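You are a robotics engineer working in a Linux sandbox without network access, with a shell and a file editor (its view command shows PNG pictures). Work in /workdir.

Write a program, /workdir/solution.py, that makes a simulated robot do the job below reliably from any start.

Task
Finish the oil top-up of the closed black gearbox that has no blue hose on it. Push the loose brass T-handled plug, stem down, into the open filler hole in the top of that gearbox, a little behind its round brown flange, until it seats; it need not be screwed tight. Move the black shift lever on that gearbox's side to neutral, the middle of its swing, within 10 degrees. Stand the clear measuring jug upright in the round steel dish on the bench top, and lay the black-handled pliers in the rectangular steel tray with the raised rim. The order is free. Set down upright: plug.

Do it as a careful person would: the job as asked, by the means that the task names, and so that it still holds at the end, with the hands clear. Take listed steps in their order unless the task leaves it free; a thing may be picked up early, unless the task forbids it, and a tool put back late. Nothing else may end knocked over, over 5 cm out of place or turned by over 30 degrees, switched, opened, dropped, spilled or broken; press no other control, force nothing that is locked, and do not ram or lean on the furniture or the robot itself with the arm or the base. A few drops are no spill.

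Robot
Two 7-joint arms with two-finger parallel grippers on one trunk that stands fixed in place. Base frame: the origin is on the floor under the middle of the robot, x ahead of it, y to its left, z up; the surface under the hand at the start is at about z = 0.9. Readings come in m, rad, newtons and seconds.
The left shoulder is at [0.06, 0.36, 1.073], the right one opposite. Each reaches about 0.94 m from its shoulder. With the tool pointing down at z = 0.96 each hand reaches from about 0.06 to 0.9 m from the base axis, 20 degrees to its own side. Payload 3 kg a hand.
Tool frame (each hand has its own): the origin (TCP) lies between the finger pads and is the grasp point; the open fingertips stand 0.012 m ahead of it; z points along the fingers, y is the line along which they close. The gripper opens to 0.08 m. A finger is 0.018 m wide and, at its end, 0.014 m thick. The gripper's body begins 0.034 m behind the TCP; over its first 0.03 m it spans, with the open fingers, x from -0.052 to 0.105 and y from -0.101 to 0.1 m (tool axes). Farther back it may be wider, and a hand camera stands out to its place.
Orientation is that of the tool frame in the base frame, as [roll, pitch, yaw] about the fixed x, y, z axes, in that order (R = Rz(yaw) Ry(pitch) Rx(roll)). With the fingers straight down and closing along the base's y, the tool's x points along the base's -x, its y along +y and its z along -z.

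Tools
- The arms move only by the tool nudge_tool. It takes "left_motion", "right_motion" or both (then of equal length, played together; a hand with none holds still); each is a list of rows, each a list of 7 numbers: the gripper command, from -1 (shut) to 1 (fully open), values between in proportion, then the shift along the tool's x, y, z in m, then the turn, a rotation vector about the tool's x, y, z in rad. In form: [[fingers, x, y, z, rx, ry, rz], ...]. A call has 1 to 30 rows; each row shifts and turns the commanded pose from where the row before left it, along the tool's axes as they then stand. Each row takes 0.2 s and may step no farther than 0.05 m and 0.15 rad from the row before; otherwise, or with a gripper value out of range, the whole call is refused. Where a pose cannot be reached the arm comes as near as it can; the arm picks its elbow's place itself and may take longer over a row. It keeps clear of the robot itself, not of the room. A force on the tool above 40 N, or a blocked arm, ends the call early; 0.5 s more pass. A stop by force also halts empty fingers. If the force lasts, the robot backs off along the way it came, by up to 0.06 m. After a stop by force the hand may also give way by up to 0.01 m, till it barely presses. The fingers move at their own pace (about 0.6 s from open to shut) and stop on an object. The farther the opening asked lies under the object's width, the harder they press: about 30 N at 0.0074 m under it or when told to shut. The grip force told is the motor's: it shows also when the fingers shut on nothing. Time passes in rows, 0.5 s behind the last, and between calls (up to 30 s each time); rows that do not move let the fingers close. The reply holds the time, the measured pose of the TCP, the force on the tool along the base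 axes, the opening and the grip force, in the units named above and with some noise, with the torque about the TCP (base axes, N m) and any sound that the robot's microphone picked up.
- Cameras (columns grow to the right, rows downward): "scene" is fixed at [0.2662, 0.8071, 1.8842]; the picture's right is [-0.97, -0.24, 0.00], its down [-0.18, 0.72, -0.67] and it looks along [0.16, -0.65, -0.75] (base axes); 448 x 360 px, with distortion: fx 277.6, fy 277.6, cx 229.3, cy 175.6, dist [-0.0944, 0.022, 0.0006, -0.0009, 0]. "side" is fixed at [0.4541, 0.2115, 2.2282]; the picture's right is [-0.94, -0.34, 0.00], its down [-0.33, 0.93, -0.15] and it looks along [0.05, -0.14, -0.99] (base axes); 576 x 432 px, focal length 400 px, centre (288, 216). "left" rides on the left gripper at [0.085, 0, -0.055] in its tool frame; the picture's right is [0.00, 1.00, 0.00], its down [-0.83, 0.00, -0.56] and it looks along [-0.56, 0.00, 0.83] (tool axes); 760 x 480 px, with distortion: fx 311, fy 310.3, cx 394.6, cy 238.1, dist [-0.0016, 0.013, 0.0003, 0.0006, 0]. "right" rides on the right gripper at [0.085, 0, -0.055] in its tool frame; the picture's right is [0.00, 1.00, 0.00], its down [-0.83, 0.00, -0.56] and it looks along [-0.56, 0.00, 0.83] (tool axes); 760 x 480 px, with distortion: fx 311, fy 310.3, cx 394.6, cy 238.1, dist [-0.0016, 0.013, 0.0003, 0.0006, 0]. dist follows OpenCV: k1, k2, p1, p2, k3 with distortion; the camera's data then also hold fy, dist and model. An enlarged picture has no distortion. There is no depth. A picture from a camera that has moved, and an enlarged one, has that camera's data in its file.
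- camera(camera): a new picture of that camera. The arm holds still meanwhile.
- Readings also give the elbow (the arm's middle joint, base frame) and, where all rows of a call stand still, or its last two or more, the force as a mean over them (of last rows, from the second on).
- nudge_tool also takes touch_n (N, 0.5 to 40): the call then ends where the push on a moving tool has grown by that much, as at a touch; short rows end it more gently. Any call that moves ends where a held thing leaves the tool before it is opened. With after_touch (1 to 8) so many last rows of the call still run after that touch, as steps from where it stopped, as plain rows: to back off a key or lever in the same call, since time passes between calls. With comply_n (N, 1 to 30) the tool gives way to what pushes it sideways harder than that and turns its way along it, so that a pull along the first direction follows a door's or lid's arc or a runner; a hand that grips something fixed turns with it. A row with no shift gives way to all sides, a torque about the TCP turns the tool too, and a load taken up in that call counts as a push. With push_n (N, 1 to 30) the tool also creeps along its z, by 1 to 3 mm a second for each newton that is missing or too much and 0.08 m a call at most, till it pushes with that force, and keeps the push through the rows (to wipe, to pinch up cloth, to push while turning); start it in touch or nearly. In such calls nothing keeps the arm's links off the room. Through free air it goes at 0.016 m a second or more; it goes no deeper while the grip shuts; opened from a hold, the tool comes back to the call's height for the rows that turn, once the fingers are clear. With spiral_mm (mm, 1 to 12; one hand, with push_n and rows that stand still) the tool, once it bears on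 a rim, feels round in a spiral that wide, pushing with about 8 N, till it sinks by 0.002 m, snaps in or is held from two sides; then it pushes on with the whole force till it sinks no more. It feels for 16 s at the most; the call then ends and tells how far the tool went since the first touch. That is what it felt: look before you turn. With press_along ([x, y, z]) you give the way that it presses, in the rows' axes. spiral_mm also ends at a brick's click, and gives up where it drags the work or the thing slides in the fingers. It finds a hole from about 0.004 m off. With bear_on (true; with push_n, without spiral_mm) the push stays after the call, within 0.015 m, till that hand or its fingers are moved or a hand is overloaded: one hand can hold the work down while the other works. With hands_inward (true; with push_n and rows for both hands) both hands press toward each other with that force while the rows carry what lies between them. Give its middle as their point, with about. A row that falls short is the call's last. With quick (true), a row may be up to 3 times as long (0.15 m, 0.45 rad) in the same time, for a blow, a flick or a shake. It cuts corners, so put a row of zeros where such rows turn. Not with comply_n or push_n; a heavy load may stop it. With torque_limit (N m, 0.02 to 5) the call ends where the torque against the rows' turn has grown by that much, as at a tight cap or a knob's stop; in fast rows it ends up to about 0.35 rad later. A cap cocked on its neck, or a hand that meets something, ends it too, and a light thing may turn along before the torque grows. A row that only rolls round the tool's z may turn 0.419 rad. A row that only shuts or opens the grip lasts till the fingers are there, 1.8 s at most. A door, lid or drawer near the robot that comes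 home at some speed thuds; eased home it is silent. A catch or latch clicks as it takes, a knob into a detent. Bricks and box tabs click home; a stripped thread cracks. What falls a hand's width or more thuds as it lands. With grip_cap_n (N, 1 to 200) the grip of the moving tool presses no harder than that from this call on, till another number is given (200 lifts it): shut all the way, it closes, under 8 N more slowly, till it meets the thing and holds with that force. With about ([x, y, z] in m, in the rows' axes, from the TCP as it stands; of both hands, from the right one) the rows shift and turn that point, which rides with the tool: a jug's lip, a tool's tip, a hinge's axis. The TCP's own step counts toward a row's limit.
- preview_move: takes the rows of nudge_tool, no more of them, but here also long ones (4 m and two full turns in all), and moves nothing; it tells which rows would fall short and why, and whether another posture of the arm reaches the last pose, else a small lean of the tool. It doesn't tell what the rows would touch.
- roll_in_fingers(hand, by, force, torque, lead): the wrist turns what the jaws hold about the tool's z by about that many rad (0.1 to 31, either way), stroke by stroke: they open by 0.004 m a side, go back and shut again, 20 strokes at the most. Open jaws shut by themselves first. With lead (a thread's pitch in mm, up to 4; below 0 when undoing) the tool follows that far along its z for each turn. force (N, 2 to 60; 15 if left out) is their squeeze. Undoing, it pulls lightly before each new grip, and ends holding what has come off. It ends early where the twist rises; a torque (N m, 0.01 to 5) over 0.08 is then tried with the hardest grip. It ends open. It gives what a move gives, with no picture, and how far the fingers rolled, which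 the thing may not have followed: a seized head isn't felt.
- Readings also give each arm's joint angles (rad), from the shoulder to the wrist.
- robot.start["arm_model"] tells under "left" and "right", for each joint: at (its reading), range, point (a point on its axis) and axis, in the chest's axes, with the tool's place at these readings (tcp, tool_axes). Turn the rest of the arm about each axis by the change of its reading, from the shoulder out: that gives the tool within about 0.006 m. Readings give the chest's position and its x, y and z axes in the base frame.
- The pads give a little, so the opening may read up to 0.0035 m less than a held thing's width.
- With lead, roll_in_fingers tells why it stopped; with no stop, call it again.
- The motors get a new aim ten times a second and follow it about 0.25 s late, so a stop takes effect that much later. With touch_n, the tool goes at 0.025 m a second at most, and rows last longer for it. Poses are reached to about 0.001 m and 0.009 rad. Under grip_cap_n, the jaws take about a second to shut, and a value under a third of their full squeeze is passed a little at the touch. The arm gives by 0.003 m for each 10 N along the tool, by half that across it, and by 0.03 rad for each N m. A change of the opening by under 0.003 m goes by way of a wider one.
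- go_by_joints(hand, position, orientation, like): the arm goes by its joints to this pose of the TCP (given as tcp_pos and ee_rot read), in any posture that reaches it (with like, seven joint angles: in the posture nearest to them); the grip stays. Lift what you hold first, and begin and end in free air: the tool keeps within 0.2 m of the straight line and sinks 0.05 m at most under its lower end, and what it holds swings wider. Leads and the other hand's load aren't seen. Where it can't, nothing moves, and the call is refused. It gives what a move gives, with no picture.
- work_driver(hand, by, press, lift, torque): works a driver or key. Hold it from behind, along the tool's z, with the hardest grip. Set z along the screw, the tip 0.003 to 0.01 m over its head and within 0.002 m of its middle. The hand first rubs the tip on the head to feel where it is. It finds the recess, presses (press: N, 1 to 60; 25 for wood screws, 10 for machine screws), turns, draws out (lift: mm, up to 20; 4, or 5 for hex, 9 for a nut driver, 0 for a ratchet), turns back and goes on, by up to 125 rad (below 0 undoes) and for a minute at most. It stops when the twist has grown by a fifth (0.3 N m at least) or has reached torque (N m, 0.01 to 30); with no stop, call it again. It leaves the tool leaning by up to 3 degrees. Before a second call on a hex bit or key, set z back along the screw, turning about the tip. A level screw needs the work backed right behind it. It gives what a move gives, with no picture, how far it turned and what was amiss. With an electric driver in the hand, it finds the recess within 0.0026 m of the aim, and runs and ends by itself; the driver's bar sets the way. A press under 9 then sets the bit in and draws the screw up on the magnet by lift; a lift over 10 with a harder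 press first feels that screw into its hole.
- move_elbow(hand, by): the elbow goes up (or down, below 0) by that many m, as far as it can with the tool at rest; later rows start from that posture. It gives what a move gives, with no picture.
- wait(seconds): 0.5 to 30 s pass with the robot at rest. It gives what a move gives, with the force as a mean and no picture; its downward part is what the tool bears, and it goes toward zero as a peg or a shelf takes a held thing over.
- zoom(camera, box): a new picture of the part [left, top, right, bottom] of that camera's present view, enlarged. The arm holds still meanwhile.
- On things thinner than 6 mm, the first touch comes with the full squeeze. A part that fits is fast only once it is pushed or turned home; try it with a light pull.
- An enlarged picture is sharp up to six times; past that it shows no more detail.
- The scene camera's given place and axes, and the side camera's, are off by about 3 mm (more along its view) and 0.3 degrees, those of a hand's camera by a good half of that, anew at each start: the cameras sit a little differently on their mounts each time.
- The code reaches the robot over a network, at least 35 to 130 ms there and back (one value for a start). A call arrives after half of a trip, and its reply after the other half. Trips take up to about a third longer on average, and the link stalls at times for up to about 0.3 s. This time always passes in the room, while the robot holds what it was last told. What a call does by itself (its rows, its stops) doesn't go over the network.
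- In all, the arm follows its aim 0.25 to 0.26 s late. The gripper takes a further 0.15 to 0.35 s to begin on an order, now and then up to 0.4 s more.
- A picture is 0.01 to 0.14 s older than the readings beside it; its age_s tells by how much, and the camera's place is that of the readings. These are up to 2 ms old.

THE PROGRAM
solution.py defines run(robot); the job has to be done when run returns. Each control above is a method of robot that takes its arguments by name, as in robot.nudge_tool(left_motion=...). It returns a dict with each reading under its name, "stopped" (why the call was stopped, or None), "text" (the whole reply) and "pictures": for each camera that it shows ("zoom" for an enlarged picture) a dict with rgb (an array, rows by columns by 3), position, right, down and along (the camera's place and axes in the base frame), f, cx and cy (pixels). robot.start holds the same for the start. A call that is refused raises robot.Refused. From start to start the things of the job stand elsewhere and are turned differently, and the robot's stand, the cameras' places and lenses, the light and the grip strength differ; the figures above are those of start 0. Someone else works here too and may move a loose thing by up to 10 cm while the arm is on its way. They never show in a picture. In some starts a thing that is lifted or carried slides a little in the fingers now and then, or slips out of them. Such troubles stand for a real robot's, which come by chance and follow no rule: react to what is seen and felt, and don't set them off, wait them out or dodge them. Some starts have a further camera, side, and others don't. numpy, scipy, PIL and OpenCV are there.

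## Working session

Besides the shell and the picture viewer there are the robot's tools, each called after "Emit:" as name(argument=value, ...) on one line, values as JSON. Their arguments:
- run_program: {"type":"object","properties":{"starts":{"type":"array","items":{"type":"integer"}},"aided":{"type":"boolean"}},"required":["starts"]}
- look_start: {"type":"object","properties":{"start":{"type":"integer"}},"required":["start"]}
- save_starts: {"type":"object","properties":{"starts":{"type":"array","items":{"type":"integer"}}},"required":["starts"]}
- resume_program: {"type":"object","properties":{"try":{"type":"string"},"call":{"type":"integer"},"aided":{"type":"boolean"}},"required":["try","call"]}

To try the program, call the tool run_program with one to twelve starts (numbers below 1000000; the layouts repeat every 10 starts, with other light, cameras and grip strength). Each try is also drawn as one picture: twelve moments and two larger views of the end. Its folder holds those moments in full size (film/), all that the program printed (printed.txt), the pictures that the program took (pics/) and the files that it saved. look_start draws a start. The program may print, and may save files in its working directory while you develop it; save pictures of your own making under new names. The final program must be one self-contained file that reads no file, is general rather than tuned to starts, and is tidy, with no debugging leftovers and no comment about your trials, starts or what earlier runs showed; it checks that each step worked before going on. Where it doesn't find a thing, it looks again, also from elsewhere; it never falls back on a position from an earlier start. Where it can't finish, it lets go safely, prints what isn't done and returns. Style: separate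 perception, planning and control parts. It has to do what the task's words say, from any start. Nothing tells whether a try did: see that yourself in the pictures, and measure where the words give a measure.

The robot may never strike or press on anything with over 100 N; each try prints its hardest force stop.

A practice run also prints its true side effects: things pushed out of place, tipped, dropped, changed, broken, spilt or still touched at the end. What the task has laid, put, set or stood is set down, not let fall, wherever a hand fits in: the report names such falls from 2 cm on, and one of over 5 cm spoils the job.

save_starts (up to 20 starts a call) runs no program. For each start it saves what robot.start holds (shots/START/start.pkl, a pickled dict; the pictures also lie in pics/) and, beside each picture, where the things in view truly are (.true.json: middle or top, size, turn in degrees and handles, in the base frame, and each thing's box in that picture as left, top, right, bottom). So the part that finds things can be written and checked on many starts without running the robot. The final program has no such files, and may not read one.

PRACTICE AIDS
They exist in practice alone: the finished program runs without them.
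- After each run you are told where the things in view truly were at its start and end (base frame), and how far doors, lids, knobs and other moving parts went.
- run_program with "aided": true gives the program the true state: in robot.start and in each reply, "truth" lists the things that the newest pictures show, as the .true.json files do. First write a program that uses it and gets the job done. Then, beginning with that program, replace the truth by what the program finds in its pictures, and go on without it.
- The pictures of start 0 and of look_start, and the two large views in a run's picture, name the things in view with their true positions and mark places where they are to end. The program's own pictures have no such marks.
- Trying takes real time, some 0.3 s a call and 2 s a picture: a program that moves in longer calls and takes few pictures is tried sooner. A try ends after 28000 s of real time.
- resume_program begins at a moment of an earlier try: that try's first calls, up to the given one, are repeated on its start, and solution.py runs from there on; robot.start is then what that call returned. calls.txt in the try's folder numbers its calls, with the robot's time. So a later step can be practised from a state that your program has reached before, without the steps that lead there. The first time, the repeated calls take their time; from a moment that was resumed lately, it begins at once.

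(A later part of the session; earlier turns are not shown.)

```bash
cd /workdir; sed -n 520,930p solution.py
```

```text
    fits = []
    for floor in np.add(BENCH, floors):
        places = (brass_places(views, middle, reach, floor) if name == "plug"
                  else edge_places(name, views, middle, reach, floor))
        fits += [found for pose in places for found in resting_fits(name, views, world, pose, floor)]
    fits.sort(key=lambda found: -found.score)
    return [found for rank, found in enumerate(fits) if not any(is_like(found.pose, best.pose) for best in fits[:rank])]


def likely_places(name, views, world, last_seen):
    """The poses worth a closer look: the best on the whole bench, and the best near the last known place."""
    fits = sightings(name, views, world, BENCH_MIDDLE, BENCH_REACH)[:4]
    fits = [found for found in fits if found.score > max(0.5 * SHAPES[name].least_score, 0.7 * fits[0].score)]
    if last_seen is not None:
        fits += sightings(name, views, world, last_seen[:2, 3], (0.12, 0.12))[:2]
    return [found.pose for found in fits]


def find_near(name, view, world, guess, reach, trust=1.0):
    """The best fit of a thing within reach of the guess. The score of a fit at the guess is multiplied by trust."""
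    def weighed(found):
        return Fit(found.pose, found.score * (trust if way_gone(name, guess, found.pose) < 0.012 else 1))

    fits = sightings(name, [view], world, guess[:2, 3], (reach + 0.02 * (name == "plug"),) * 2)
    pose = best_of(map(weighed, fits + [fit_level(name, [view], guess)])).pose
    if name in ("plug", "tray"):
        pose = min(pose, pose @ standing(0, 0, math.pi, 0), key=lambda twin: gap(twin, guess)[1])
    return weighed(fit_resting(name, [view], pose))


def plug_in_hand(view, tool, held):
    """The held plug's pose in the tool's frame. It may have slid down; a swing must fit clearly better than none."""
    slid = fit("plug", [view], tool @ held, [0, 0.0015, 0.003, 0, 0, 0], tool)
    poses = varied(slid.pose, tool, [(x, 0, z, 0, swing, 0) for x in np.arange(-0.008, 0.009, 0.002)
                                     for z in np.arange(-0.008, 0.009, 0.002) for swing in np.arange(-0.7, 0.71, 0.1)])
    guess = poses[np.argmax(matcher("plug", [view], slid.pose)(poses))]
    swung = fit("plug", [view], guess, [0.002, 0.0003, 0.002, 0, 0.04, 0], tool)
    best = swung if swung.score > slid.score + 0.07 else slid
    return inverse(tool) @ best.pose if best.score >= SHAPES["plug"].least_score else held


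def lever_pose(view, gearbox):
    """The fit of the shift lever, and its angle from neutral."""
    shaft = gearbox @ make_pose(LEVER_SHAFT)
    shifts = np.arange(-0.015, 0.0151, 0.0015)
    poses = varied(shaft, shaft, [(x, y, 0, 0, angle, 0) for x in shifts for y in shifts
                                  for angle in np.arange(-0.65, 0.66, 0.05)])
    guesses = poses[np.argsort(-matcher("lever", [view], shaft)(poses, 0.001))[:4]]
    found = best_of(fit("lever", [view], guess, [0.001, 0.001, 0, 0, 0.04, 0], shaft, (0.001, 0.0005))
                    for guess in guesses)
    along = gearbox[:3, :3].T @ found.pose[:3, 2]
    return found, math.atan2(along[0], along[2])


def hanging_pose(view, lying):
    """The pose of the plug once it has swung down about its bar."""
    bar = lying @ make_pose([0, 0, BAR_HEIGHT])
    poses = varied(lying, bar, [(0, 0, 0, angle, 0, 0) for angle in np.arange(-2.6, 2.6, 0.05)])
    return poses[np.argmax(matcher("plug", [view], bar @ make_pose(-PLUG_MIDDLE))(poses))]


def filler_pose(views, gearbox):
    """The gearbox's pose as set by its filler ring."""
    shifts = np.arange(-0.012, 0.0121, 0.001)
    poses = varied(gearbox, np.eye(4), [(x, y, 0, 0, 0, 0) for x in shifts for y in shifts])
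    guess = poses[np.argmax(matcher("filler", views, gearbox)(poses, 0.0007))]
    return fit("filler", views, guess, [0.001, 0.001, 0, 0, 0, 0], grains=(0.0008, 0.0005, 0.0004))


def is_at(name, view, pose):
    """Whether a view shows the thing at this pose."""
    shape, found = SHAPES[name], fit_level(name, [view], pose)
    return found.score > 0.75 * shape.least_score and way_gone(name, pose, found.pose) < 0.005 + shape.radius / 10


def is_sure(name, found):
    return found.score > SHAPES[name].least_score + 0.1


def way_gone(name, before, after):
    return np.linalg.norm(middle_of(name, after) - middle_of(name, before))

# ---------------------------------------------------------------- planning

SIDES = {"left": 1, "right": -1}
SHOULDER = np.array([0.06, 0.36, 1.073])
SHORTEST_REACH, LONGEST_REACH = 0.18, 0.705
WRIST_RANGE = (-3.25, 1.7)
TRAVEL_HEIGHT = BENCH + 0.22
MARGIN = 0.025
HOVER = {"plug": 0.06, "jug": 0.055, "pliers": 0.05}

# Balls (middle and radius, in the tool frame) that hold the hand, its camera and the wrist.
HAND_BALLS = np.array([*((0, y, z, 0.033) for y in (-0.07, -0.025, 0.025, 0.07) for z in (-0.066, -0.09)),
                       (-0.03, 0, -0.058, 0.024), (0.055, 0, -0.075, 0.015), (0.085, 0, -0.055, 0.026),
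                       *((0, 0, z, 0.06) for z in (-0.15, -0.2, -0.25, -0.3))])
# Balls that hold a carried thing, in its own frame.
LOAD_BALLS = {
    "plug": np.array([(0, 0, 0.02, 0.024)]),
    "jug": np.array([(0, 0, 0.05, 0.055), (0, 0, 0.1, 0.065), (0.09, 0, 0.045, 0.02), (0.09, 0, 0.115, 0.025)]),
    "pliers": np.array([(x, y, 0.007, 0.01) for x, y in ((-0.09, 0), (-0.04, 0), (0.02, -0.025), (0.02, 0.025),
                                                         (0.07, -0.025), (0.07, 0.025))]),
}

# The tool's pose in the thing's frame, the opening to come with, the least and greatest width that
# the fingers may meet, how much less good this grip is than the best one, and the cap on its force.
Grip = namedtuple("Grip", "tool opening narrowest widest cost squeeze", defaults=[200])
Plan = namedtuple("Plan", "cost hand grip goal")


def shoulder_of(hand):
    return SHOULDER * [1, SIDES[hand], 1]


def wrist_of(hand, tool):
    """The middle of the wrist, and the direction from the tool's axis to it."""
    flange = carry(tool, [0, 0, -0.207])
    inward = shoulder_of(hand) - flange
    inward -= tool[:3, 2] * (inward @ tool[:3, 2])
    inward /= np.linalg.norm(inward) + 1e-9
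    return flange + 0.088 * inward, inward


def heading(hand, tool):
    """The tool's yaw, counted the way round that the last joint can turn, and about that joint's angle."""
    outward = tool[:3, 3] - shoulder_of(hand)
    bearing = math.atan2(outward[1], outward[0])
    yaw = math.atan2(-tool[0, 1], tool[1, 1])
    joint = wrap(SIDES[hand] * (yaw - bearing) - np.mean(WRIST_RANGE)) + np.mean(WRIST_RANGE)
    return bearing + SIDES[hand] * joint, joint


def stretch(hand, tool):
    return np.linalg.norm(wrist_of(hand, tool)[0] - shoulder_of(hand))


def in_reach(hand, tool):
    return (SHORTEST_REACH < stretch(hand, tool) < LONGEST_REACH
            and WRIST_RANGE[0] < heading(hand, tool)[1] < WRIST_RANGE[1])


def between(hand, start, goal, step, swing):
    """Evenly spaced poses from start (left out) to goal, turning the way that the wrist can."""
    yaws = [heading(hand, pose)[0] for pose in (start, goal)]
    if gap(start, goal)[1] < 0.5:
        yaws[1] = yaws[0] + wrap(yaws[1] - yaws[0])
    first, last = (turn(-UP * yaw) @ pose[:3, :3] for yaw, pose in zip(yaws, (start, goal)))
    lean = Rotation.from_matrix(first.T @ last).as_rotvec()
    shift = goal[:3, 3] - start[:3, 3]
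    count = max(1, math.ceil(np.linalg.norm(shift) / step),
                math.ceil((abs(yaws[1] - yaws[0]) + np.linalg.norm(lean)) / swing))
    return [make_pose(start[:3, 3] + part * shift,
                      turn(UP * np.interp(part, (0, 1), yaws)) @ first @ turn(part * lean))
            for part in np.arange(1, count + 1) / count]


def carry_balls(pose, balls):
    return np.column_stack([carry(pose, balls[:, :3]), balls[:, 3]])


def finger_balls(opening):
    return np.array([(0, side * (opening / 2 + y), z, radius) for side in (-1, 1)
                     for y, z, radius in ((0.008, 0.002, 0.01), (0.014, -0.022, 0.014))])


def distance_to(world, names, balls):
    """The least distance from the balls to the named things."""
    least = 1.0
    for name in set(names) & set(world):
        local = carry(inverse(world[name]), balls[:, :3])
        for low, high in BOXES[name]:
            outside = np.maximum(np.subtract(low, local), np.subtract(local, high))
            depth = np.linalg.norm(np.maximum(outside, 0), axis=1) + np.minimum(outside.max(axis=1), 0)
            least = min(least, (depth - balls[:, 3]).min())
    return least


def clearance(world, hand, tool, opening, touching=(), load=None):
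    """The room round the arm and its load. The fingers and the load may come to the things in touching."""
    wrist, inward = wrist_of(hand, tool)
    body = np.vstack([carry_balls(tool, HAND_BALLS), [*wrist, 0.075], [*(wrist + 0.1 * inward + 0.05 * UP), 0.07]])
    tips = finger_balls(opening) if load is None else np.vstack([finger_balls(opening), load])
    others = set(world) - set(touching)
    return min(distance_to(world, others | set(touching) & {"gearbox"}, body), (body[:, 2] - body[:, 3]).min() - BENCH,
               distance_to(world, others, carry_balls(tool, tips)))


def route(world, hand, start, goal, opening, touching=(), load=None):
    """The shortest way up, across and down that keeps clear and in reach, or None."""
    def room(tool):
        return clearance(world, hand, tool, opening, touching, load)

    def lifted(pose, height, pull):
        return shifted(pose, [-pull, 0, max(height - pose[2, 3], 0)])

    def ends(pose):
        return pose, backed(pose, 0.09), shifted(pose, [-0.1, 0, 0.02])

    def length(way):
        legs = np.linalg.norm(np.diff([pose[:3, 3] for pose in way], axis=0), axis=1)
        return legs.sum() + 0.01 * np.count_nonzero(legs)

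    needed = min(MARGIN, room(start) - 0.004, room(goal) - 0.004)
    lowest = max(start[2, 3], goal[2, 3])
    if load is None and np.linalg.norm(start[:2, 3] - goal[:2, 3]) > 0.13:
        lowest = max(lowest, TRAVEL_HEIGHT)
    heights = [lowest] + [height for height in BENCH + np.array([0.15, 0.22, 0.3, 0.38]) if height > lowest]
    ways = [[start, leave, lifted(leave, height, first), lifted(enter, height, second), enter, goal]
            for leave in ends(start) for enter in ends(goal)
            for height in heights for first in (0, 0.05, 0.12) for second in (0, 0.05, 0.12)]
    if min(start[2, 3], goal[2, 3]) > TRAVEL_HEIGHT:
        ways.append([start, goal])
    for way in sorted(ways, key=length):
        tools = (tool for a, b in zip(way, way[1:]) for tool in between(hand, a, b, 0.02, 0.15))
        if all(SHORTEST_REACH - 0.01 < stretch(hand, tool) < LONGEST_REACH + 0.01 and room(tool) >= needed
               for tool in tools):
            return [pose for before, pose in zip(way, way[1:]) if max(gap(before, pose)) > 1e-4]
    return None


def pose_cost(world, hand, tool, hover, opening, touching):
    """How awkward it is to come to this pose from the one that hovers over it: infinite where it cannot be done."""
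    if not (in_reach(hand, tool) and in_reach(hand, hover)):
        return math.inf
    room = min(clearance(world, hand, pose, opening, touching) for pose in (tool, hover))
    if room < 0:
        return math.inf
    farthest = carry(tool, HAND_BALLS[:, :3])[:, 0].max()
    return (3 * max(0.0, 1 - room / MARGIN) ** 2 + 0.1 * (heading(hand, tool)[1] - np.mean(WRIST_RANGE)) ** 2
            + 10 * max(0.0, stretch(hand, hover) - 0.62) + 30 * max(0.0, 0.23 - stretch(hand, tool))
            + 3 * farthest - 2 * SIDES[hand] * tool[1, 3])


def high_stop(world, hand, tool, opening, touching):
    """The farthest pose straight behind the tool's from which to look, as far as reach and room allow."""
    for distance in (0.11, 0.09, 0.07):
        stop = backed(tool, distance)
        if in_reach(hand, stop) and clearance(world, hand, stop, opening, touching) > 0.005:
            return stop
    return backed(tool, 0.055)


def without(world, name):
    return {other: pose for other, pose in world.items() if other != name}


def touchable(world, name):
    """A thing and what it may rest on."""
    if name == "pliers":
        return [name, "tray"]
    place = middle_of(name, world[name])
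    return [name] + {0: [], DISH_FLOOR: ["dish"], HOLE_FLOOR: ["gearbox"]}[round(floor_under(world, place) - BENCH, 4)]


def is_upright(pose):
    return tilt_of(pose) < 0.4


def is_propped(name, pose):
    """Whether these are the pliers, lying on something raised."""
    return name == "pliers" and middle_of(name, pose)[2] > BENCH + 0.013


def rim_room(world, tool, opening):
    """How far the closing fingertips stay from the tray's rim."""
    swept = np.array([(x, y, 0.008, 0.004) for x in (-0.005, 0.005)
                      for y in np.linspace(-1, 1, 9) * (opening / 2 + 0.01)])
    return distance_to(world, ["tray"], carry_balls(tool, swept))


def grip_pose(world, name, grip):
    """The tool's pose for a grip. Pliers are taken from straight above, propped ones deeper if no rim is near."""
    tool = world[name] @ grip.tool
    if name != "pliers":
        return tool
    tool = tool_down(carry(tool, [0, 0, 0.008]) + UP * 0.008, math.atan2(-tool[1, 0], -tool[0, 0]))
    deeper = backed(tool, -np.clip(tool[2, 3] - BENCH - 0.016, 0, 0.004))
    return deeper if rim_room(world, deeper, grip.opening) > 0.005 else tool


def rests_squarely(world, name):
    """Whether a thing rests on a flat floor without leaning on anything, so that its height is known."""
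    tilts = [tilt_of(rest) for rest in PLUG_RESTS] if name == "plug" else [0.0]
    return "gearbox" not in touchable(world, name) and any(abs(tilt_of(world[name]) - tilt) < 0.04 for tilt in tilts)


def firm_grips(name):
    """The ways to take an upright thing: the jug by its wall, the pliers by a handle, the plug by its bar."""
    flips = (0, math.pi)
    if name == "jug":
        wall = make_pose([JUG_RIM - 0.002, 0, JUG_HEIGHT - 0.023], turn([0, 0.08, 0]))
        return [Grip(standing(0, 0, side * angle, 0) @ wall @ tool_down([0, 0, 0], math.pi / 2 + flip),
                     0.05, 0.0015, 0.009, abs(angle - 1.5))
                for side in (-1, 1) for angle in (1.0, 1.25, 1.5, 1.75, 2.0) for flip in flips]
    if name == "pliers":
        return [Grip(tool_down([*handle[1:3].mean(axis=0), 0.014], math.atan2(*(handle[2] - handle[1])[::-1]) + flip),
                     0.024, 0.004, 0.015, 0) for handle in PLIERS_HANDLES for flip in flips]
    return [Grip(tool_down([0, 0, BAR_HEIGHT - 0.0015], flip, lean), 0.036, 0.003, 0.012, 4 * abs(lean))
            for flip in flips for lean in (-0.2, 0, 0.2)]


def bar_end_grips(pose):
    """The ways to take a lying plug lightly by the two ends of its bar, if that is level."""
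    if abs(pose[2, 0]) > 0.3:
        return []
    place = carry(pose, [0, 0, BAR_HEIGHT]) + UP * 0.008
    return [Grip(inverse(pose) @ tool_down(place, yaw_of(pose) + side * math.pi / 2, lean), 0.06, 0.036, 0.048,
                 4 * abs(lean), squeeze=4) for side in (-1, 1) for lean in (-0.45, -0.25, 0, 0.25)]


def loose_grips(pose):
    """The ways to take the plug anyhow, best square to its bar."""
    place = middle_of("plug", pose) + UP * 0.006
    tools = [(tool_down(place, yaw_of(pose) + yaw, lean), 2 * abs(lean) + 1.5 * abs(math.sin(2 * yaw)))
             for yaw in np.arange(16) * math.pi / 8 for lean in (-0.35, 0, 0.35, 0.7, 1.0)]
    return [Grip(inverse(pose) @ tool, 0.06, 0.003, 0.05, cost) for tool, cost in tools]


def goals_for(name, world):
    """The poses in which a thing may end, each with how much less good it is than the best."""
    if name == "plug":
        return [(world["gearbox"] @ standing(0, 0, yaw, HOLE_FLOOR), 0) for yaw in np.arange(12) * math.pi / 6]
    if name == "pliers":
        return [(world["tray"] @ standing(0, aside, flip + yaw, 0.002) @ standing(0.01, 0, 0, 0),
                 2 * abs(yaw) + 12 * abs(aside))
                for flip in (0, math.pi) for yaw, aside in ((0, 0), (-0.25, 0), (0.25, 0), (0, -0.03), (0, 0.03))]
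    x, y = world["dish"][:2, 3]
    return [(standing(x, y, math.pi + yaw, BENCH + DISH_FLOOR), max(0.0, abs(yaw) - 0.6) ** 2)
            for yaw in np.arange(-12, 12) * math.pi / 12]


def goal_plans(world, name, hand, grip, start, goals):
    """The ways to put down a thing that this hand holds by this grip, coming from start; the best first."""
    plans = []
    others = without(world, name)
    for goal, cost in goals:
        tool = goal @ grip.tool
        touching = touchable({**others, name: goal}, name) if name == "plug" else []
        cost += pose_cost(others, hand, tool, raised(tool, HOVER[name]), grip.opening, touching)
        cost += 0.3 * abs(heading(hand, tool)[0] - heading(hand, start)[0])
        if name == "jug":
            cost += 4 * max(0.0, 1 - distance_to(world, ["gearbox"], carry_balls(goal, LOAD_BALLS[name])) / MARGIN)
        plans.append(Plan(cost, hand, grip, goal))
    return sorted((plan for plan in plans if plan.cost < math.inf), key=lambda plan: plan.cost)


def grip_options(world, name, grips, failed):
    """Cost, hand and grip of each way to get at a thing. Those near a failed one, or the tray's rim, cost more."""
    options = []
    for hand in SIDES:
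        for grip in grips:
            tool = grip_pose(world, name, grip)
            cost = grip.cost + pose_cost(world, hand, tool, backed(tool, HOVER[name]), grip.opening,
                                         touchable(world, name))
            cost += 10 * max(0.0, 1 - rim_room(world, tool, grip.opening) / MARGIN) ** 2 if name == "pliers" else 0
            cost += sum(6 if angle < 0.15 else 3 for distance, angle in map(partial(gap, tool), failed)
                        if distance < 0.012)
            if cost < math.inf:
                options.append((cost, hand, grip))
    return options


def whole_plans(world, name, options, goals):
    """The ways to take a thing and bring it to one of the goals, the best first."""
    plans = [end._replace(cost=cost + end.cost) for cost, hand, grip in options
             for end in goal_plans(world, name, hand, grip, world[name] @ grip.tool, goals)[:1]]
    return sorted(plans, key=lambda plan: plan.cost)


def plans_to_goal(world, name, failed):
    grips = firm_grips(name) if name == "pliers" or is_upright(world[name]) else []
    return whole_plans(world, name, grip_options(world, name, grips, failed), goals_for(name, world))


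def plans_to_stand(world, name, failed):
    """The ways to stand the plug up where it lies on the bench."""
    pose = world[name]
    grips = bar_end_grips(pose) if not is_upright(pose) and touchable(world, name) == [name] else []
    return whole_plans(world, name, grip_options(world, name, grips, failed), [(pose, 0)])


def plans_to_put_aside(world, name, failed, home):
    """The ways to bring the plug to a free place near its home, from where it can be taken on to its goal."""
    pose, others = world[name], without(world, name)
    middle = middle_of(name, pose)
    options = grip_options(world, name, loose_grips(pose), failed)
    places = [home[:2, 3] + (x, y) for x in np.arange(-3, 2) * 0.04 for y in np.arange(-10, 11) * 0.04]
    for place in sorted(places, key=lambda place: np.linalg.norm(place - home[:2, 3])):
        upright = standing(*place, yaw_of(pose))
        if place[0] < 0.28 or distance_to(others, others, carry_balls(upright, LOAD_BALLS[name])) < 0.04:
            continue
        goal = shifted(pose, [*(place - middle[:2]), BENCH - floor_under(world, middle)])
        plans = whole_plans(world, name, options, [(goal, 0)])
        if plans and plans_to_goal({**others, name: upright}, name, []):
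            return plans
    return []


def is_done(name, world):
    """Whether a thing is seen where the job wants it."""
    pose = inverse(world[DESTINATIONS[name]]) @ world[name]
    if name == "pliers":
        corners = carry(pose, [(-0.1, -0.005, 0), (0.08, -0.03, 0), (0.08, 0.03, 0)])
        return bool((np.abs(corners[:, :2]) < np.divide(TRAY_FLOOR, 2) + 0.003).all()) and tilt_of(pose) < 0.25
    if name == "jug":
        return np.linalg.norm(pose[:2, 3]) < 0.018 and tilt_of(pose) < 0.1
    return np.linalg.norm(pose[:3, 3] - UP * HOLE_FLOOR) < 0.009 and tilt_of(pose) < 0.25


# ---------------------------------------------------------------- control
```

```bash
cd /workdir; sed -n 930,1469p solution.py
```

```text
# Places of the left hand (mirrored for the right) and its lean, from which the bench is searched.
# The first is also where a hand waits.
LOOKOUTS = [((0.31, 0.27, 1.37), 0.1), ((0.47, 0.2, 1.37), 0.0), ((0.25, 0.14, 1.3), 0.15), ((0.42, 0.46, 1.33), 0.1)]
LOW_STOP = {"plug": 0.035, "jug": 0.045, "pliers": 0.035}
# How far above its planned place a thing may touch down and still be inside its vessel.
REST_SLACK = {"jug": 0.021, "pliers": 0.06}
ATTEMPTS = 8


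class Setback(Exception):
    """Something did not go as planned; the step has to begin again."""


class Arm:
    """One arm with its gripper and camera."""

    def __init__(self, robot, hand):
        self.robot, self.hand = robot, hand
        self.read(robot.start)
        self.aim, self.asked_opening = self.pose, 0.08
        self.lens = robot.start["pictures"][hand]
        axes = np.column_stack([self.lens[axis] for axis in ("right", "down", "along")])
        self.mount = inverse(self.pose) @ make_pose(self.lens["position"], axes)

    def call(self, control, **arguments):
        try:
            return getattr(self.robot, control)(**arguments)
        except self.robot.Refused as refusal:
            raise Setback(f"refused: {refusal}") from refusal

    def read(self, reply):
        axes = Rotation.from_euler("xyz", reply[self.hand + "_ee_rot"]).as_matrix()
        self.pose = make_pose(reply[self.hand + "_tcp_pos"], axes)
        self.opening = float(reply[self.hand + "_gripper_width"])

    def rows(self, poses):
        fingers = float(np.clip(self.asked_opening / 0.04 - 1, -1, 1))
        steps = (inverse(a) @ b for a, b in zip(poses, poses[1:]))
        return [[fingers, *step[:3, 3].tolist(), *Rotation.from_matrix(step[:3, :3]).as_rotvec().tolist()]
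                for step in steps]

    def send(self, rows, **options):
        reply = self.call("nudge_tool", **{self.hand + "_motion": rows}, **options)
        self.read(reply)
        if reply["stopped"]:
            self.aim = self.pose
        return reply["stopped"]

    def move(self, goal, step=0.04, swing=0.12, **options):
        """Go straight to a pose. With touch_n, tell whether the hand touched something on the way."""
        rows = self.rows([self.aim] + between(self.hand, self.aim, goal, step, swing))
        for first in range(0, len(rows), 30):
            stopped = self.send(rows[first:first + 30], **options)
            if stopped and "touch_n" in options:
                return True
            if stopped:
                raise Setback(stopped)
        distance, angle = gap(self.pose, goal)
        self.aim = goal if distance < 0.006 and angle < 0.04 else self.pose
        if distance > 0.03 or angle > 0.2:
            raise Setback(f"the {self.hand} arm fell short")
        return False

    def trim(self, goal, within=0.001):
        """Take out what is left between the measured pose and the goal."""
        for _ in range(4):
            distance, angle = gap(self.pose, goal)
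            if distance < within and angle < 0.01:
                break
            self.aim = self.pose
            self.move(goal, 0.01)
        if gap(self.pose, goal)[0] > 0.004:
            raise Setback(f"the {self.hand} arm fell short")
        self.aim = goal

    def feel_down(self, goal):
        """Go down to a pose and a little beyond, gently at the end. Tell whether the hand touched something."""
        return self.move(raised(goal, 0.012), 0.005, touch_n=3) or self.move(raised(goal, -0.012), 0.002, touch_n=3)

    def stay(self, rows=1, **options):
        return self.send(self.rows([self.aim] * (rows + 1)), **options)

    def press(self, **options):
        stopped = self.stay(5, **options)
        self.aim = self.pose
        return stopped

    def set_fingers(self, opening, squeeze=200):
        self.asked_opening = opening
        self.stay(grip_cap_n=squeeze)

    def can_follow(self, goals):
        """Whether the arm can go through these poses, by the robot's own preview."""
        poses = [self.aim]
        for goal in goals:
            poses += between(self.hand, poses[-1], goal, 0.5, 1.0)
        reply = self.call("preview_move", **{self.hand + "_motion": self.rows(poses)})
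        return "every row is in reach" in reply["text"]

    def pixel_of(self, place):
        """Where the camera has a place in its picture, and how far ahead of it that is."""
        x, y, depth = carry(inverse(self.pose @ self.mount), place)
        depth = max(depth, 0.03)
        return np.array([self.lens["cx"], self.lens["cy"]]) + self.lens["f"] * np.array([x, y]) / depth, depth

    def look(self, place=None, radius=None):
        """A new view: the whole picture, or enlarged to that radius round a place."""
        if place is not None:
            pixel, depth = self.pixel_of(place)
            size = np.array(self.lens["rgb"].shape[1::-1])
            half = size / size[1] * max(radius * self.lens["f"] / depth, size[1] / 12)
            if half[1] < 0.45 * size[1]:
                pixel = np.clip(pixel, half, size - half)
                box = [int(side) for side in (*(pixel - half), *(pixel + half))]
                return View(self.call("zoom", camera=self.hand, box=box)["pictures"]["zoom"], self.pose, self.opening)
        return View(self.call("camera", camera=self.hand)["pictures"][self.hand], self.pose, self.opening)

    def look_at(self, name, pose, extra=0.015):
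        return self.look(middle_of(name, pose), SHAPES[name].radius + extra)


# A thing in a hand: the arm, the thing's name, the plan, the tool's pose when it closed, and how high to carry it.
Load = namedtuple("Load", "arm name plan origin hover")


class Job:
    """The steps of the job, and what is known of the things on the bench."""

    def __init__(self, robot):
        self.arms = {hand: Arm(robot, hand) for hand in SIDES}
        self.world = {}
        self.homes = {}
        self.last_seen = {}
        self.misses = {name: [] for name in SHAPES}
        self.failed_grips = []
        self.load = None
        self.held = None

    # ---- moving about

    def travel(self, arm, goal, touching=()):
        """Go round what is in the way, slowly when carrying something."""
        carrying = self.load is not None and self.load.arm is arm
        world, balls = self.world, None
        if carrying:
            world, balls = without(world, self.load.name), carry_balls(self.held, LOAD_BALLS[self.load.name])
        way = route(world, arm.hand, arm.aim, goal, max(arm.opening, arm.asked_opening), touching, balls)
        if way is None:
            raise Setback(f"no free way for the {arm.hand} hand")
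        for pose in way:
            if carrying:
                arm.move(pose, 0.022, 0.1)
                self.check_hold()
            else:
                arm.move(pose, 0.04, 0.13)

    def go_to_lookout(self, arm, number=0):
        place, lean = LOOKOUTS[number]
        goal = tool_down(np.multiply(place, [1, SIDES[arm.hand], 1]), 0, lean)
        if max(gap(arm.aim, goal)) > 0.02:
            self.travel(arm, goal)

    def work_with(self, hand):
        """The arm of this hand, once the other is out of its way."""
        for arm in self.arms.values():
            if arm.hand != hand:
                self.go_to_lookout(arm)
        return self.arms[hand]

    # ---- looking

    def look_out(self, number):
        """Both hands' views from one of the lookouts."""
        for arm in sorted(self.arms.values(), key=lambda arm: SIDES[arm.hand] * arm.pose[1, 3]):
            self.go_to_lookout(arm, number)
            if arm.opening < 0.07:
                arm.set_fingers(0.08)
        return [arm.look() for arm in self.arms.values()]

    def search(self, names):
        """Look over the bench, from one lookout after another, till the named things are clearly seen."""
        views, fits = [], {name: [] for name in names if name not in self.world}
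        for number in range(len(LOOKOUTS)):
            unsure = [name for name in fits if not any(is_sure(name, found) for found in fits[name])]
            if not unsure:
                return
            views = self.look_out(number) + views[:2]
            for name in unsure:
                fits[name] += [self.look_closer(name, guess, views[:2])
                               for guess in likely_places(name, views, self.world, self.last_seen.get(name))]
                self.note(name, fits[name])

    def look_closer(self, name, guess, views, reach=0.015):
        """The fit near a likely place, enlarged by the camera that has it best in view.

        It counts for less far from the last known place. Each miss at its place halves its lead over the least score.
        """
        def in_view(view):
            spots = middle_of(name, guess) + np.insert(arc(SHAPES[name].radius)[::6], 2, 0, axis=1)
            return sample(view.free, view.project(spots)[None]).mean() - 0.3 * np.linalg.norm(spots[0] - view.eye)

        arm, _ = max(zip(self.arms.values(), views), key=lambda pair: in_view(pair[1]))
        pose, score = find_near(name, arm.look_at(name, guess, reach + 0.005), self.world, guess, reach)
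        if way_gone(name, pose, self.last_seen.get(name, pose)) > 0.2 and name != "plug":
            score *= 0.87
        misses = sum(way_gone(name, pose, missed) < 0.03 for missed in self.misses[name])
        return Fit(pose, score - max(0.0, score - SHAPES[name].least_score) * (1 - 0.5 ** misses))

    def note(self, name, fits):
        """Note a thing's pose by the best of the fits. False if none is good enough."""
        good = [found for found in fits if found.score >= SHAPES[name].least_score]
        if good:
            self.world[name] = best_of(good).pose
        return bool(good)

    def miss(self, name, complaint="no {} where expected"):
        """Forget a thing's place, and trust that place less from now on."""
        self.misses[name].append(self.world.pop(name))
        raise Setback(complaint.format(name))

    def follow(self, name, view, reach=0.12):
        """Note a thing's pose anew from one view. Where the thing is expected, a poorer fit will do."""
        if not self.note(name, [find_near(name, view, self.world, self.world[name], reach, trust=1.4)]):
            self.miss(name)

    def need(self, *names):
        """Look for whatever is not known, and make sure that the named things are."""
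        self.search(THINGS)
        for name in names:
            if name not in self.world:
                raise Setback(f"no {name} found")

    def has_stayed(self, name):
        """False if a thing that was put in its vessel, or the vessel, is now clearly seen elsewhere."""
        views = self.look_out(0)
        for thing in (DESTINATIONS[name], name):
            found = self.look_closer(thing, self.world[thing], views, 0.11)
            if is_sure(thing, found) and way_gone(thing, self.world[thing], found.pose) > 0.02:
                self.world[thing] = found.pose
        return is_done(name, self.world)

    # ---- taking

    def choose(self, name, planner):
        """The planner's best plan for a thing that the arm's joints allow, or None."""
        for plan in planner(self.world, name, self.failed_grips)[:8]:
            take, put = grip_pose(self.world, name, plan.grip), plan.goal @ plan.grip.tool
            stops = [backed(take, HOVER[name]), take, backed(take, HOVER[name]), raised(put, HOVER[name]), put]
            arm = self.work_with(plan.hand)
            way = route(self.world, plan.hand, arm.aim, stops[0], plan.grip.opening)
            if way is not None and arm.can_follow(stops):
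                return plan
        return None

    def come_down(self, arm, name, grip):
        """Lower the open fingers round a thing, looking at each stop. False if it has moved or the way is blocked."""
        planned = self.world[name]
        arm.asked_opening = grip.opening
        tool = grip_pose(self.world, name, grip)
        self.travel(arm, high_stop(self.world, arm.hand, tool, grip.opening, touchable(self.world, name)))
        views = [arm.look_at(name, planned, 0.1)]
        self.follow(name, views[0])
        if way_gone(name, planned, self.world[name]) > 0.02 or gap(planned, self.world[name])[1] > 0.3:
            return False
        arm.move(backed(grip_pose(self.world, name, grip), LOW_STOP[name]), 0.02)
        views.append(arm.look_at(name, self.world[name]))
        pose = fit_resting(name, views, self.world[name], rests_squarely(self.world, name)).pose
        tool = grip_pose({**self.world, name: pose}, name, grip)
        if is_at(name, views[-1], pose):
            self.world[name] = pose
            arm.trim(backed(tool, LOW_STOP[name]), 0.0015)
            arm.move(tool, 0.003, touch_n=3)
            if gap(arm.pose, tool)[0] < 0.006 and is_at(name, arm.look_at(name, pose), pose):
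                return True
        self.failed_grips.append(tool)
        arm.move(backed(arm.aim, HOVER[name] - gap(arm.aim, tool)[0]), 0.012)
        return False

    def close_on(self, arm, name, plan):
        """Shut the fingers on a thing. They level the pliers, but propped ones may hang low and are carried higher."""
        arm.set_fingers(0, plan.grip.squeeze)
        if arm.opening > plan.grip.widest - 0.002:
            arm.stay(5)
        if not plan.grip.narrowest < arm.opening < plan.grip.widest:
            self.failed_grips.append(arm.aim)
            raise Setback(f"the fingers did not close on the {name}")
        self.load = Load(arm, name, plan, arm.pose, HOVER[name] + 0.035 * is_propped(name, self.world[name]))
        self.held = inverse(plan.grip.tool) if name == "pliers" else inverse(arm.pose) @ self.world[name]
        self.homes.setdefault(name, self.world[name])

    def take(self, name, *planners):
        """Close a hand on a thing by the first planner that finds a way, anew whenever the approach fails.

        Give that planner.
        """
        for _ in range(ATTEMPTS):
            for planner in planners:
                plan = self.choose(name, planner)
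                if plan is not None:
                    break
            else:
                self.miss(name, "no way to take the {}")
            arm = self.work_with(plan.hand)
            if self.come_down(arm, name, plan.grip):
                self.close_on(arm, name, plan)
                return planner
        raise Setback(f"the fingers do not get round the {name}")

    def take_plug(self):
        """Take the plug by a grip that leads to the hole; if need be, first stand it up or bring it within reach."""
        for _ in range(ATTEMPTS):
            aside = partial(plans_to_put_aside, home=self.homes.get("plug", self.world["plug"]))
            planner = self.take("plug", plans_to_goal, plans_to_stand, aside)
            if planner is plans_to_goal:
                return
            if planner is plans_to_stand:
                self.stand_plug_up()
            else:
                self.lift()
                self.set_down(self.load.plan.goal @ self.load.plan.grip.tool)
        raise Setback("the plug does not come to stand within reach")

    def lift(self):
        arm = self.load.arm
        arm.move(backed(arm.aim, self.load.hover), 0.012)
        self.check_hold()

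    def check_hold(self):
        arm, name, plan = self.load[:3]
        self.last_seen[name] = arm.pose @ self.held
        if arm.opening < plan.grip.narrowest:
            self.load = None
            raise Setback(f"the {name} slipped out of the fingers")

    # ---- putting down

    def goal_tool(self):
        """The tool's pose at which the held thing is at its goal."""
        arm, name, plan = self.load[:3]
        grip = plan.grip._replace(tool=inverse(self.held))
        plans = goal_plans(self.world, name, arm.hand, grip, arm.aim, goals_for(name, self.world))
        for tool in (plan.goal @ grip.tool for plan in plans[:8]):
            if arm.can_follow([raised(tool, self.load.hover), tool]):
                return tool
        raise Setback(f"the {DESTINATIONS[name]} is out of reach with the {name} held this way")

    def set_down(self, tool):
        """Carry the held thing to about this pose of the tool, and lower it till it touches."""
        arm = self.load.arm
        self.travel(arm, raised(tool, self.load.hover), list(DESTINATIONS.values()))
        arm.feel_down(tool)
        self.release()

    def release(self):
        """Open the fingers, draw them back and look where the thing has come to rest. Give that view."""
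        arm, name, plan = self.load[:3]
        tool, self.world[name], self.load = arm.aim, arm.pose @ self.held, None
        arm.set_fingers(plan.grip.opening)
        arm.move(backed(tool, LOW_STOP[name]), 0.012)
        arm.move(high_stop(self.world, arm.hand, tool, arm.opening, [name]))
        view = arm.look_at(name, self.world[name], 0.04)
        with suppress(Setback):
            self.follow(name, view, 0.04)
        self.need(name)
        return view

    def leave_at_goal(self):
        name = self.load.name
        view = self.release()
        if name != "plug":
            self.follow(DESTINATIONS[name], view, 0.03)
        if not is_done(name, self.world):
            raise Setback(f"the {name} did not stay at the goal")

    def let_go(self):
        """After a setback: put a held thing back where it was taken, or else straight down, and free the hands."""
        with suppress(Setback):
            if self.load:
                self.check_hold()
                self.failed_grips.append(self.load.origin)
                self.set_down(self.load.origin)
        if self.load:
            arm = self.load.arm
            with suppress(Setback):
                arm.move(raised(arm.aim, BENCH - arm.aim[2, 3]), 0.005, touch_n=3)
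            with suppress(Setback):
                self.release()
        for arm in self.arms.values():
            if arm.aim[2, 3] < LOOKOUTS[0][0][2] - 0.1 or not arm.asked_opening:
                with suppress(Setback):
                    arm.set_fingers(max(arm.asked_opening, arm.opening + 0.015, 0.025))
                    arm.move(backed(arm.aim, 0.045), 0.005, touch_n=8)

    # ---- the steps

    def shift_lever(self):
        """Close the fingers on the lever from both sides, which swings it upright into neutral."""
        self.need("gearbox")
        arm = self.work_with("right")
        arm.asked_opening = 0.07
        for _ in range(ATTEMPTS):
            gearbox = self.world["gearbox"]
            self.travel(arm, gearbox @ tool_down(LEVER_SHAFT + [0, -0.05, 0.1], math.pi / 2))
            lever, angle = lever_pose(arm.look(carry(gearbox, LEVER_SHAFT + UP * 0.015), 0.045), gearbox)
            if lever.score < SHAPES["lever"].least_score:
                self.miss("gearbox")
            if abs(angle) < math.radians(5):
                return
            shaft = make_pose(lever.pose[:3, 3], gearbox[:3, :3])
            tool = shaft @ tool_down([0, -0.002, 0.029], math.pi / 2)
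            arm.move(raised(tool, 0.035), 0.02)
            arm.trim(raised(tool, 0.03))
            if not arm.move(tool, 0.005, touch_n=5):
                for opening in (0.04, 0.025, 0.0):
                    arm.set_fingers(opening, 15)
                arm.set_fingers(0.07)
            arm.move(raised(arm.aim, 0.05), 0.02)
        raise Setback("the shift lever does not go to neutral")

    def hover_over(self, vessel):
        """Carry the held thing to above its vessel, following that if it has moved. Give the tool's goal."""
        arm, hover = self.load.arm, self.load.hover
        tool = self.goal_tool()
        for _ in range(ATTEMPTS):
            self.travel(arm, raised(tool, hover))
            self.follow(vessel, arm.look())
            planned, tool = tool, self.goal_tool()
            distance, angle = gap(planned, tool)
            if distance < 0.015 and angle < 0.1:
                arm.trim(raised(tool, hover), 0.003)
                return tool
        raise Setback(f"no steady sight of the {vessel}")

    def move_into(self, name):
        """Stand the jug in the dish, or lay the pliers in the tray."""
        vessel = DESTINATIONS[name]
        self.need(vessel, name)
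        self.take(name, plans_to_goal)
        arm = self.load.arm
        self.lift()
        tool = self.hover_over(vessel)
        touched = arm.feel_down(tool)
        self.check_hold()
        if not touched or arm.pose[2, 3] > tool[2, 3] + REST_SLACK[name]:
            self.lift()
            raise Setback(f"the {name} did not come to rest in the {vessel}")
        self.leave_at_goal()

    def stand_plug_up(self):
        """Lift the plug, held lightly by the ends of its bar, so that it swings stem down, and stand it there."""
        arm = self.load.arm
        arm.move(raised(arm.aim, 0.036), 0.004)
        arm.stay(4, grip_cap_n=1)
        self.check_hold()
        lying = arm.pose @ self.held
        hanging = hanging_pose(arm.look_at("plug", lying, 0.02), lying)
        arm.move(raised(arm.aim, -0.03), 0.003, touch_n=1.5)
        foot = -BAR_HEIGHT * hanging[:3, 2]
        arm.move(shifted(arm.aim, [foot[0], foot[1], -0.001]), 0.002)
        bar = carry(arm.pose @ self.held, UP * BAR_HEIGHT)
        self.held = inverse(arm.pose) @ standing(*bar[:2], yaw_of(lying))
        self.release()

    def find_filler(self, arm):
        """Measure the filler hole from two heights, by the camera that also sees the held plug."""
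        views = []
        for height in (HOVER["plug"], 0.03):
            self.travel(arm, raised(self.goal_tool(), height), ["gearbox"] if views else [])
            views.append(arm.look_at("filler", self.world["gearbox"]))
            self.check_hold()
            if not self.note("gearbox", [filler_pose(views, self.world["gearbox"])]):
                self.miss("gearbox")

    def is_fast(self, arm):
        """Try the held plug with a light pull. If it holds, press it home once more."""
        arm.press(push_n=1)
        fast = arm.move(raised(arm.aim, 0.005), 0.001, touch_n=4)
        if fast:
            arm.press(push_n=12)
            arm.press(push_n=1)
        self.check_hold()
        return fast

    def push_in(self, arm):
        """Push the held plug down into the hole; if it rests on the ring, feel round for the hole."""
        self.held = plug_in_hand(arm.look_at("plug", arm.pose @ self.held, 0.005), arm.pose, self.held)
        seated = self.goal_tool()
        self.travel(arm, raised(seated, 0.025), ["gearbox"])
        if not arm.move(raised(seated, 0.012), 0.005, touch_n=4):
            arm.trim(raised(seated, 0.01), 0.0007)
        for feeling in ({}, {"spiral_mm": 4}):
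            if arm.move(raised(seated, -0.01), 0.002, touch_n=4):
                arm.press(push_n=12, **feeling)
                if self.is_fast(arm):
                    return
        raise Setback("the plug did not go into the filler hole")

    def seat_plug(self):
        self.need("gearbox", "plug")
        self.take_plug()
        arm = self.load.arm
        if not (is_done("plug", self.world) and self.is_fast(arm)):
            self.lift()
            self.find_filler(arm)
            self.push_in(arm)
        self.leave_at_goal()

    def attempt(self, thing, step):
        """Carry out a step, beginning again after each setback. Tell whether it is done."""
        for _ in range(ATTEMPTS):
            try:
                step()
                return True
            except Setback as setback:
                print(f"{thing}: {setback}")
                self.let_go()
                self.world.pop(thing, None)
        return False


def run(robot):
    job = Job(robot)
    steps = {
        "gearbox": (job.shift_lever, "the shift lever is not in neutral"),
        "jug": (partial(job.move_into, "jug"), "the jug does not stand in the dish"),
        "pliers": (partial(job.move_into, "pliers"), "the pliers do not lie in the tray"),
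        "plug": (job.seat_plug, "the plug is not seated in the filler hole"),
    }
    done = {thing: job.attempt(thing, step) for thing, (step, _) in steps.items()}
    for thing in ("jug", "pliers"):
        with suppress(Setback):
            if done[thing] and not job.has_stayed(thing):
                done[thing] = job.attempt(thing, steps[thing][0])
    for arm in job.arms.values():
        with suppress(Setback):
            job.go_to_lookout(arm)
    for thing, (_, complaint) in steps.items():
        if not done[thing]:
            print("Not done:", complaint)
```

```bash
cd /workdir; for s in 120 121 122 123 124 125 126 127 128 129; do echo "== $s"; cat runs/038_start$s/printed.txt; done; ls runs/038_start126; ls dev
```

```text
== 120
plug: the plug slipped out of the fingers
== 121
== 122
== 123
== 124
== 125
pliers: no pliers where expected
plug: stopped in row 12 (left hand): the held thing left the tool; the commanded pose is now the measured one
plug: stopped in row 8 (left hand): the held thing left the tool; the commanded pose is now the measured one
== 126
jug: stopped in row 8 (right hand): the held thing left the tool; the commanded pose is now the measured one
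jug: no jug where expected
jug: no jug where expected
jug: no jug where expected
jug: no jug where expected
jug: no jug where expected
jug: no jug where expected
jug: no jug where expected
Not done: the jug does not stand in the dish
== 127
== 128
== 129
calls.txt
film
film.png
pics
printed.txt
solution.py
at.pkl
at1.py
base.py
cal.py
ch1.py
ch2.py
ch3.py
ch4.py
dbg.py
drop.py
drop2.py
e1.py
e2.py
e3.py
e4.py
e40.py
e41.py
e42.py
e43.py
e5.py
e6.py
e7.py
e8.py
ed.py
final_024.py
final_030.py
final_038.py
lv1.py
lv2.py
lv_collect.py
m1.py
m2.py
m3.py
mont.py
o1.txt
o2.txt
off.py
only_pliers.py
pl2.py
pl3.py
pl_collect.py
pts.pkl
rep.sh
rim.py
rim2.py
seen111.py
short.py
spot.py
sstat.py
t1.py
t2.py
t20.py
t21.py
t22.py
t23.pkl
t23.py
t24.py
t24_0.pkl
t24_1.pkl
t24r.py
t25.py
t26.py
t27.py
t28.py
t29.py
t3.py
t30.py
t4.py
t5.py
t6.py
t7.py
t8.py
t8b.py
u1.py
u10.py
u11.py
u12.py
u13.py
u14.py
u2.py
u3.py
u4.py
u5.py
u6.py
u7.py
u8.py
u9.py
w1.py
w10.py
w11.py
w12.py
w2.py
w3.py
w4.py
w5.py
w6.py
w7.py
w8.py
w9.py
x1.py
```

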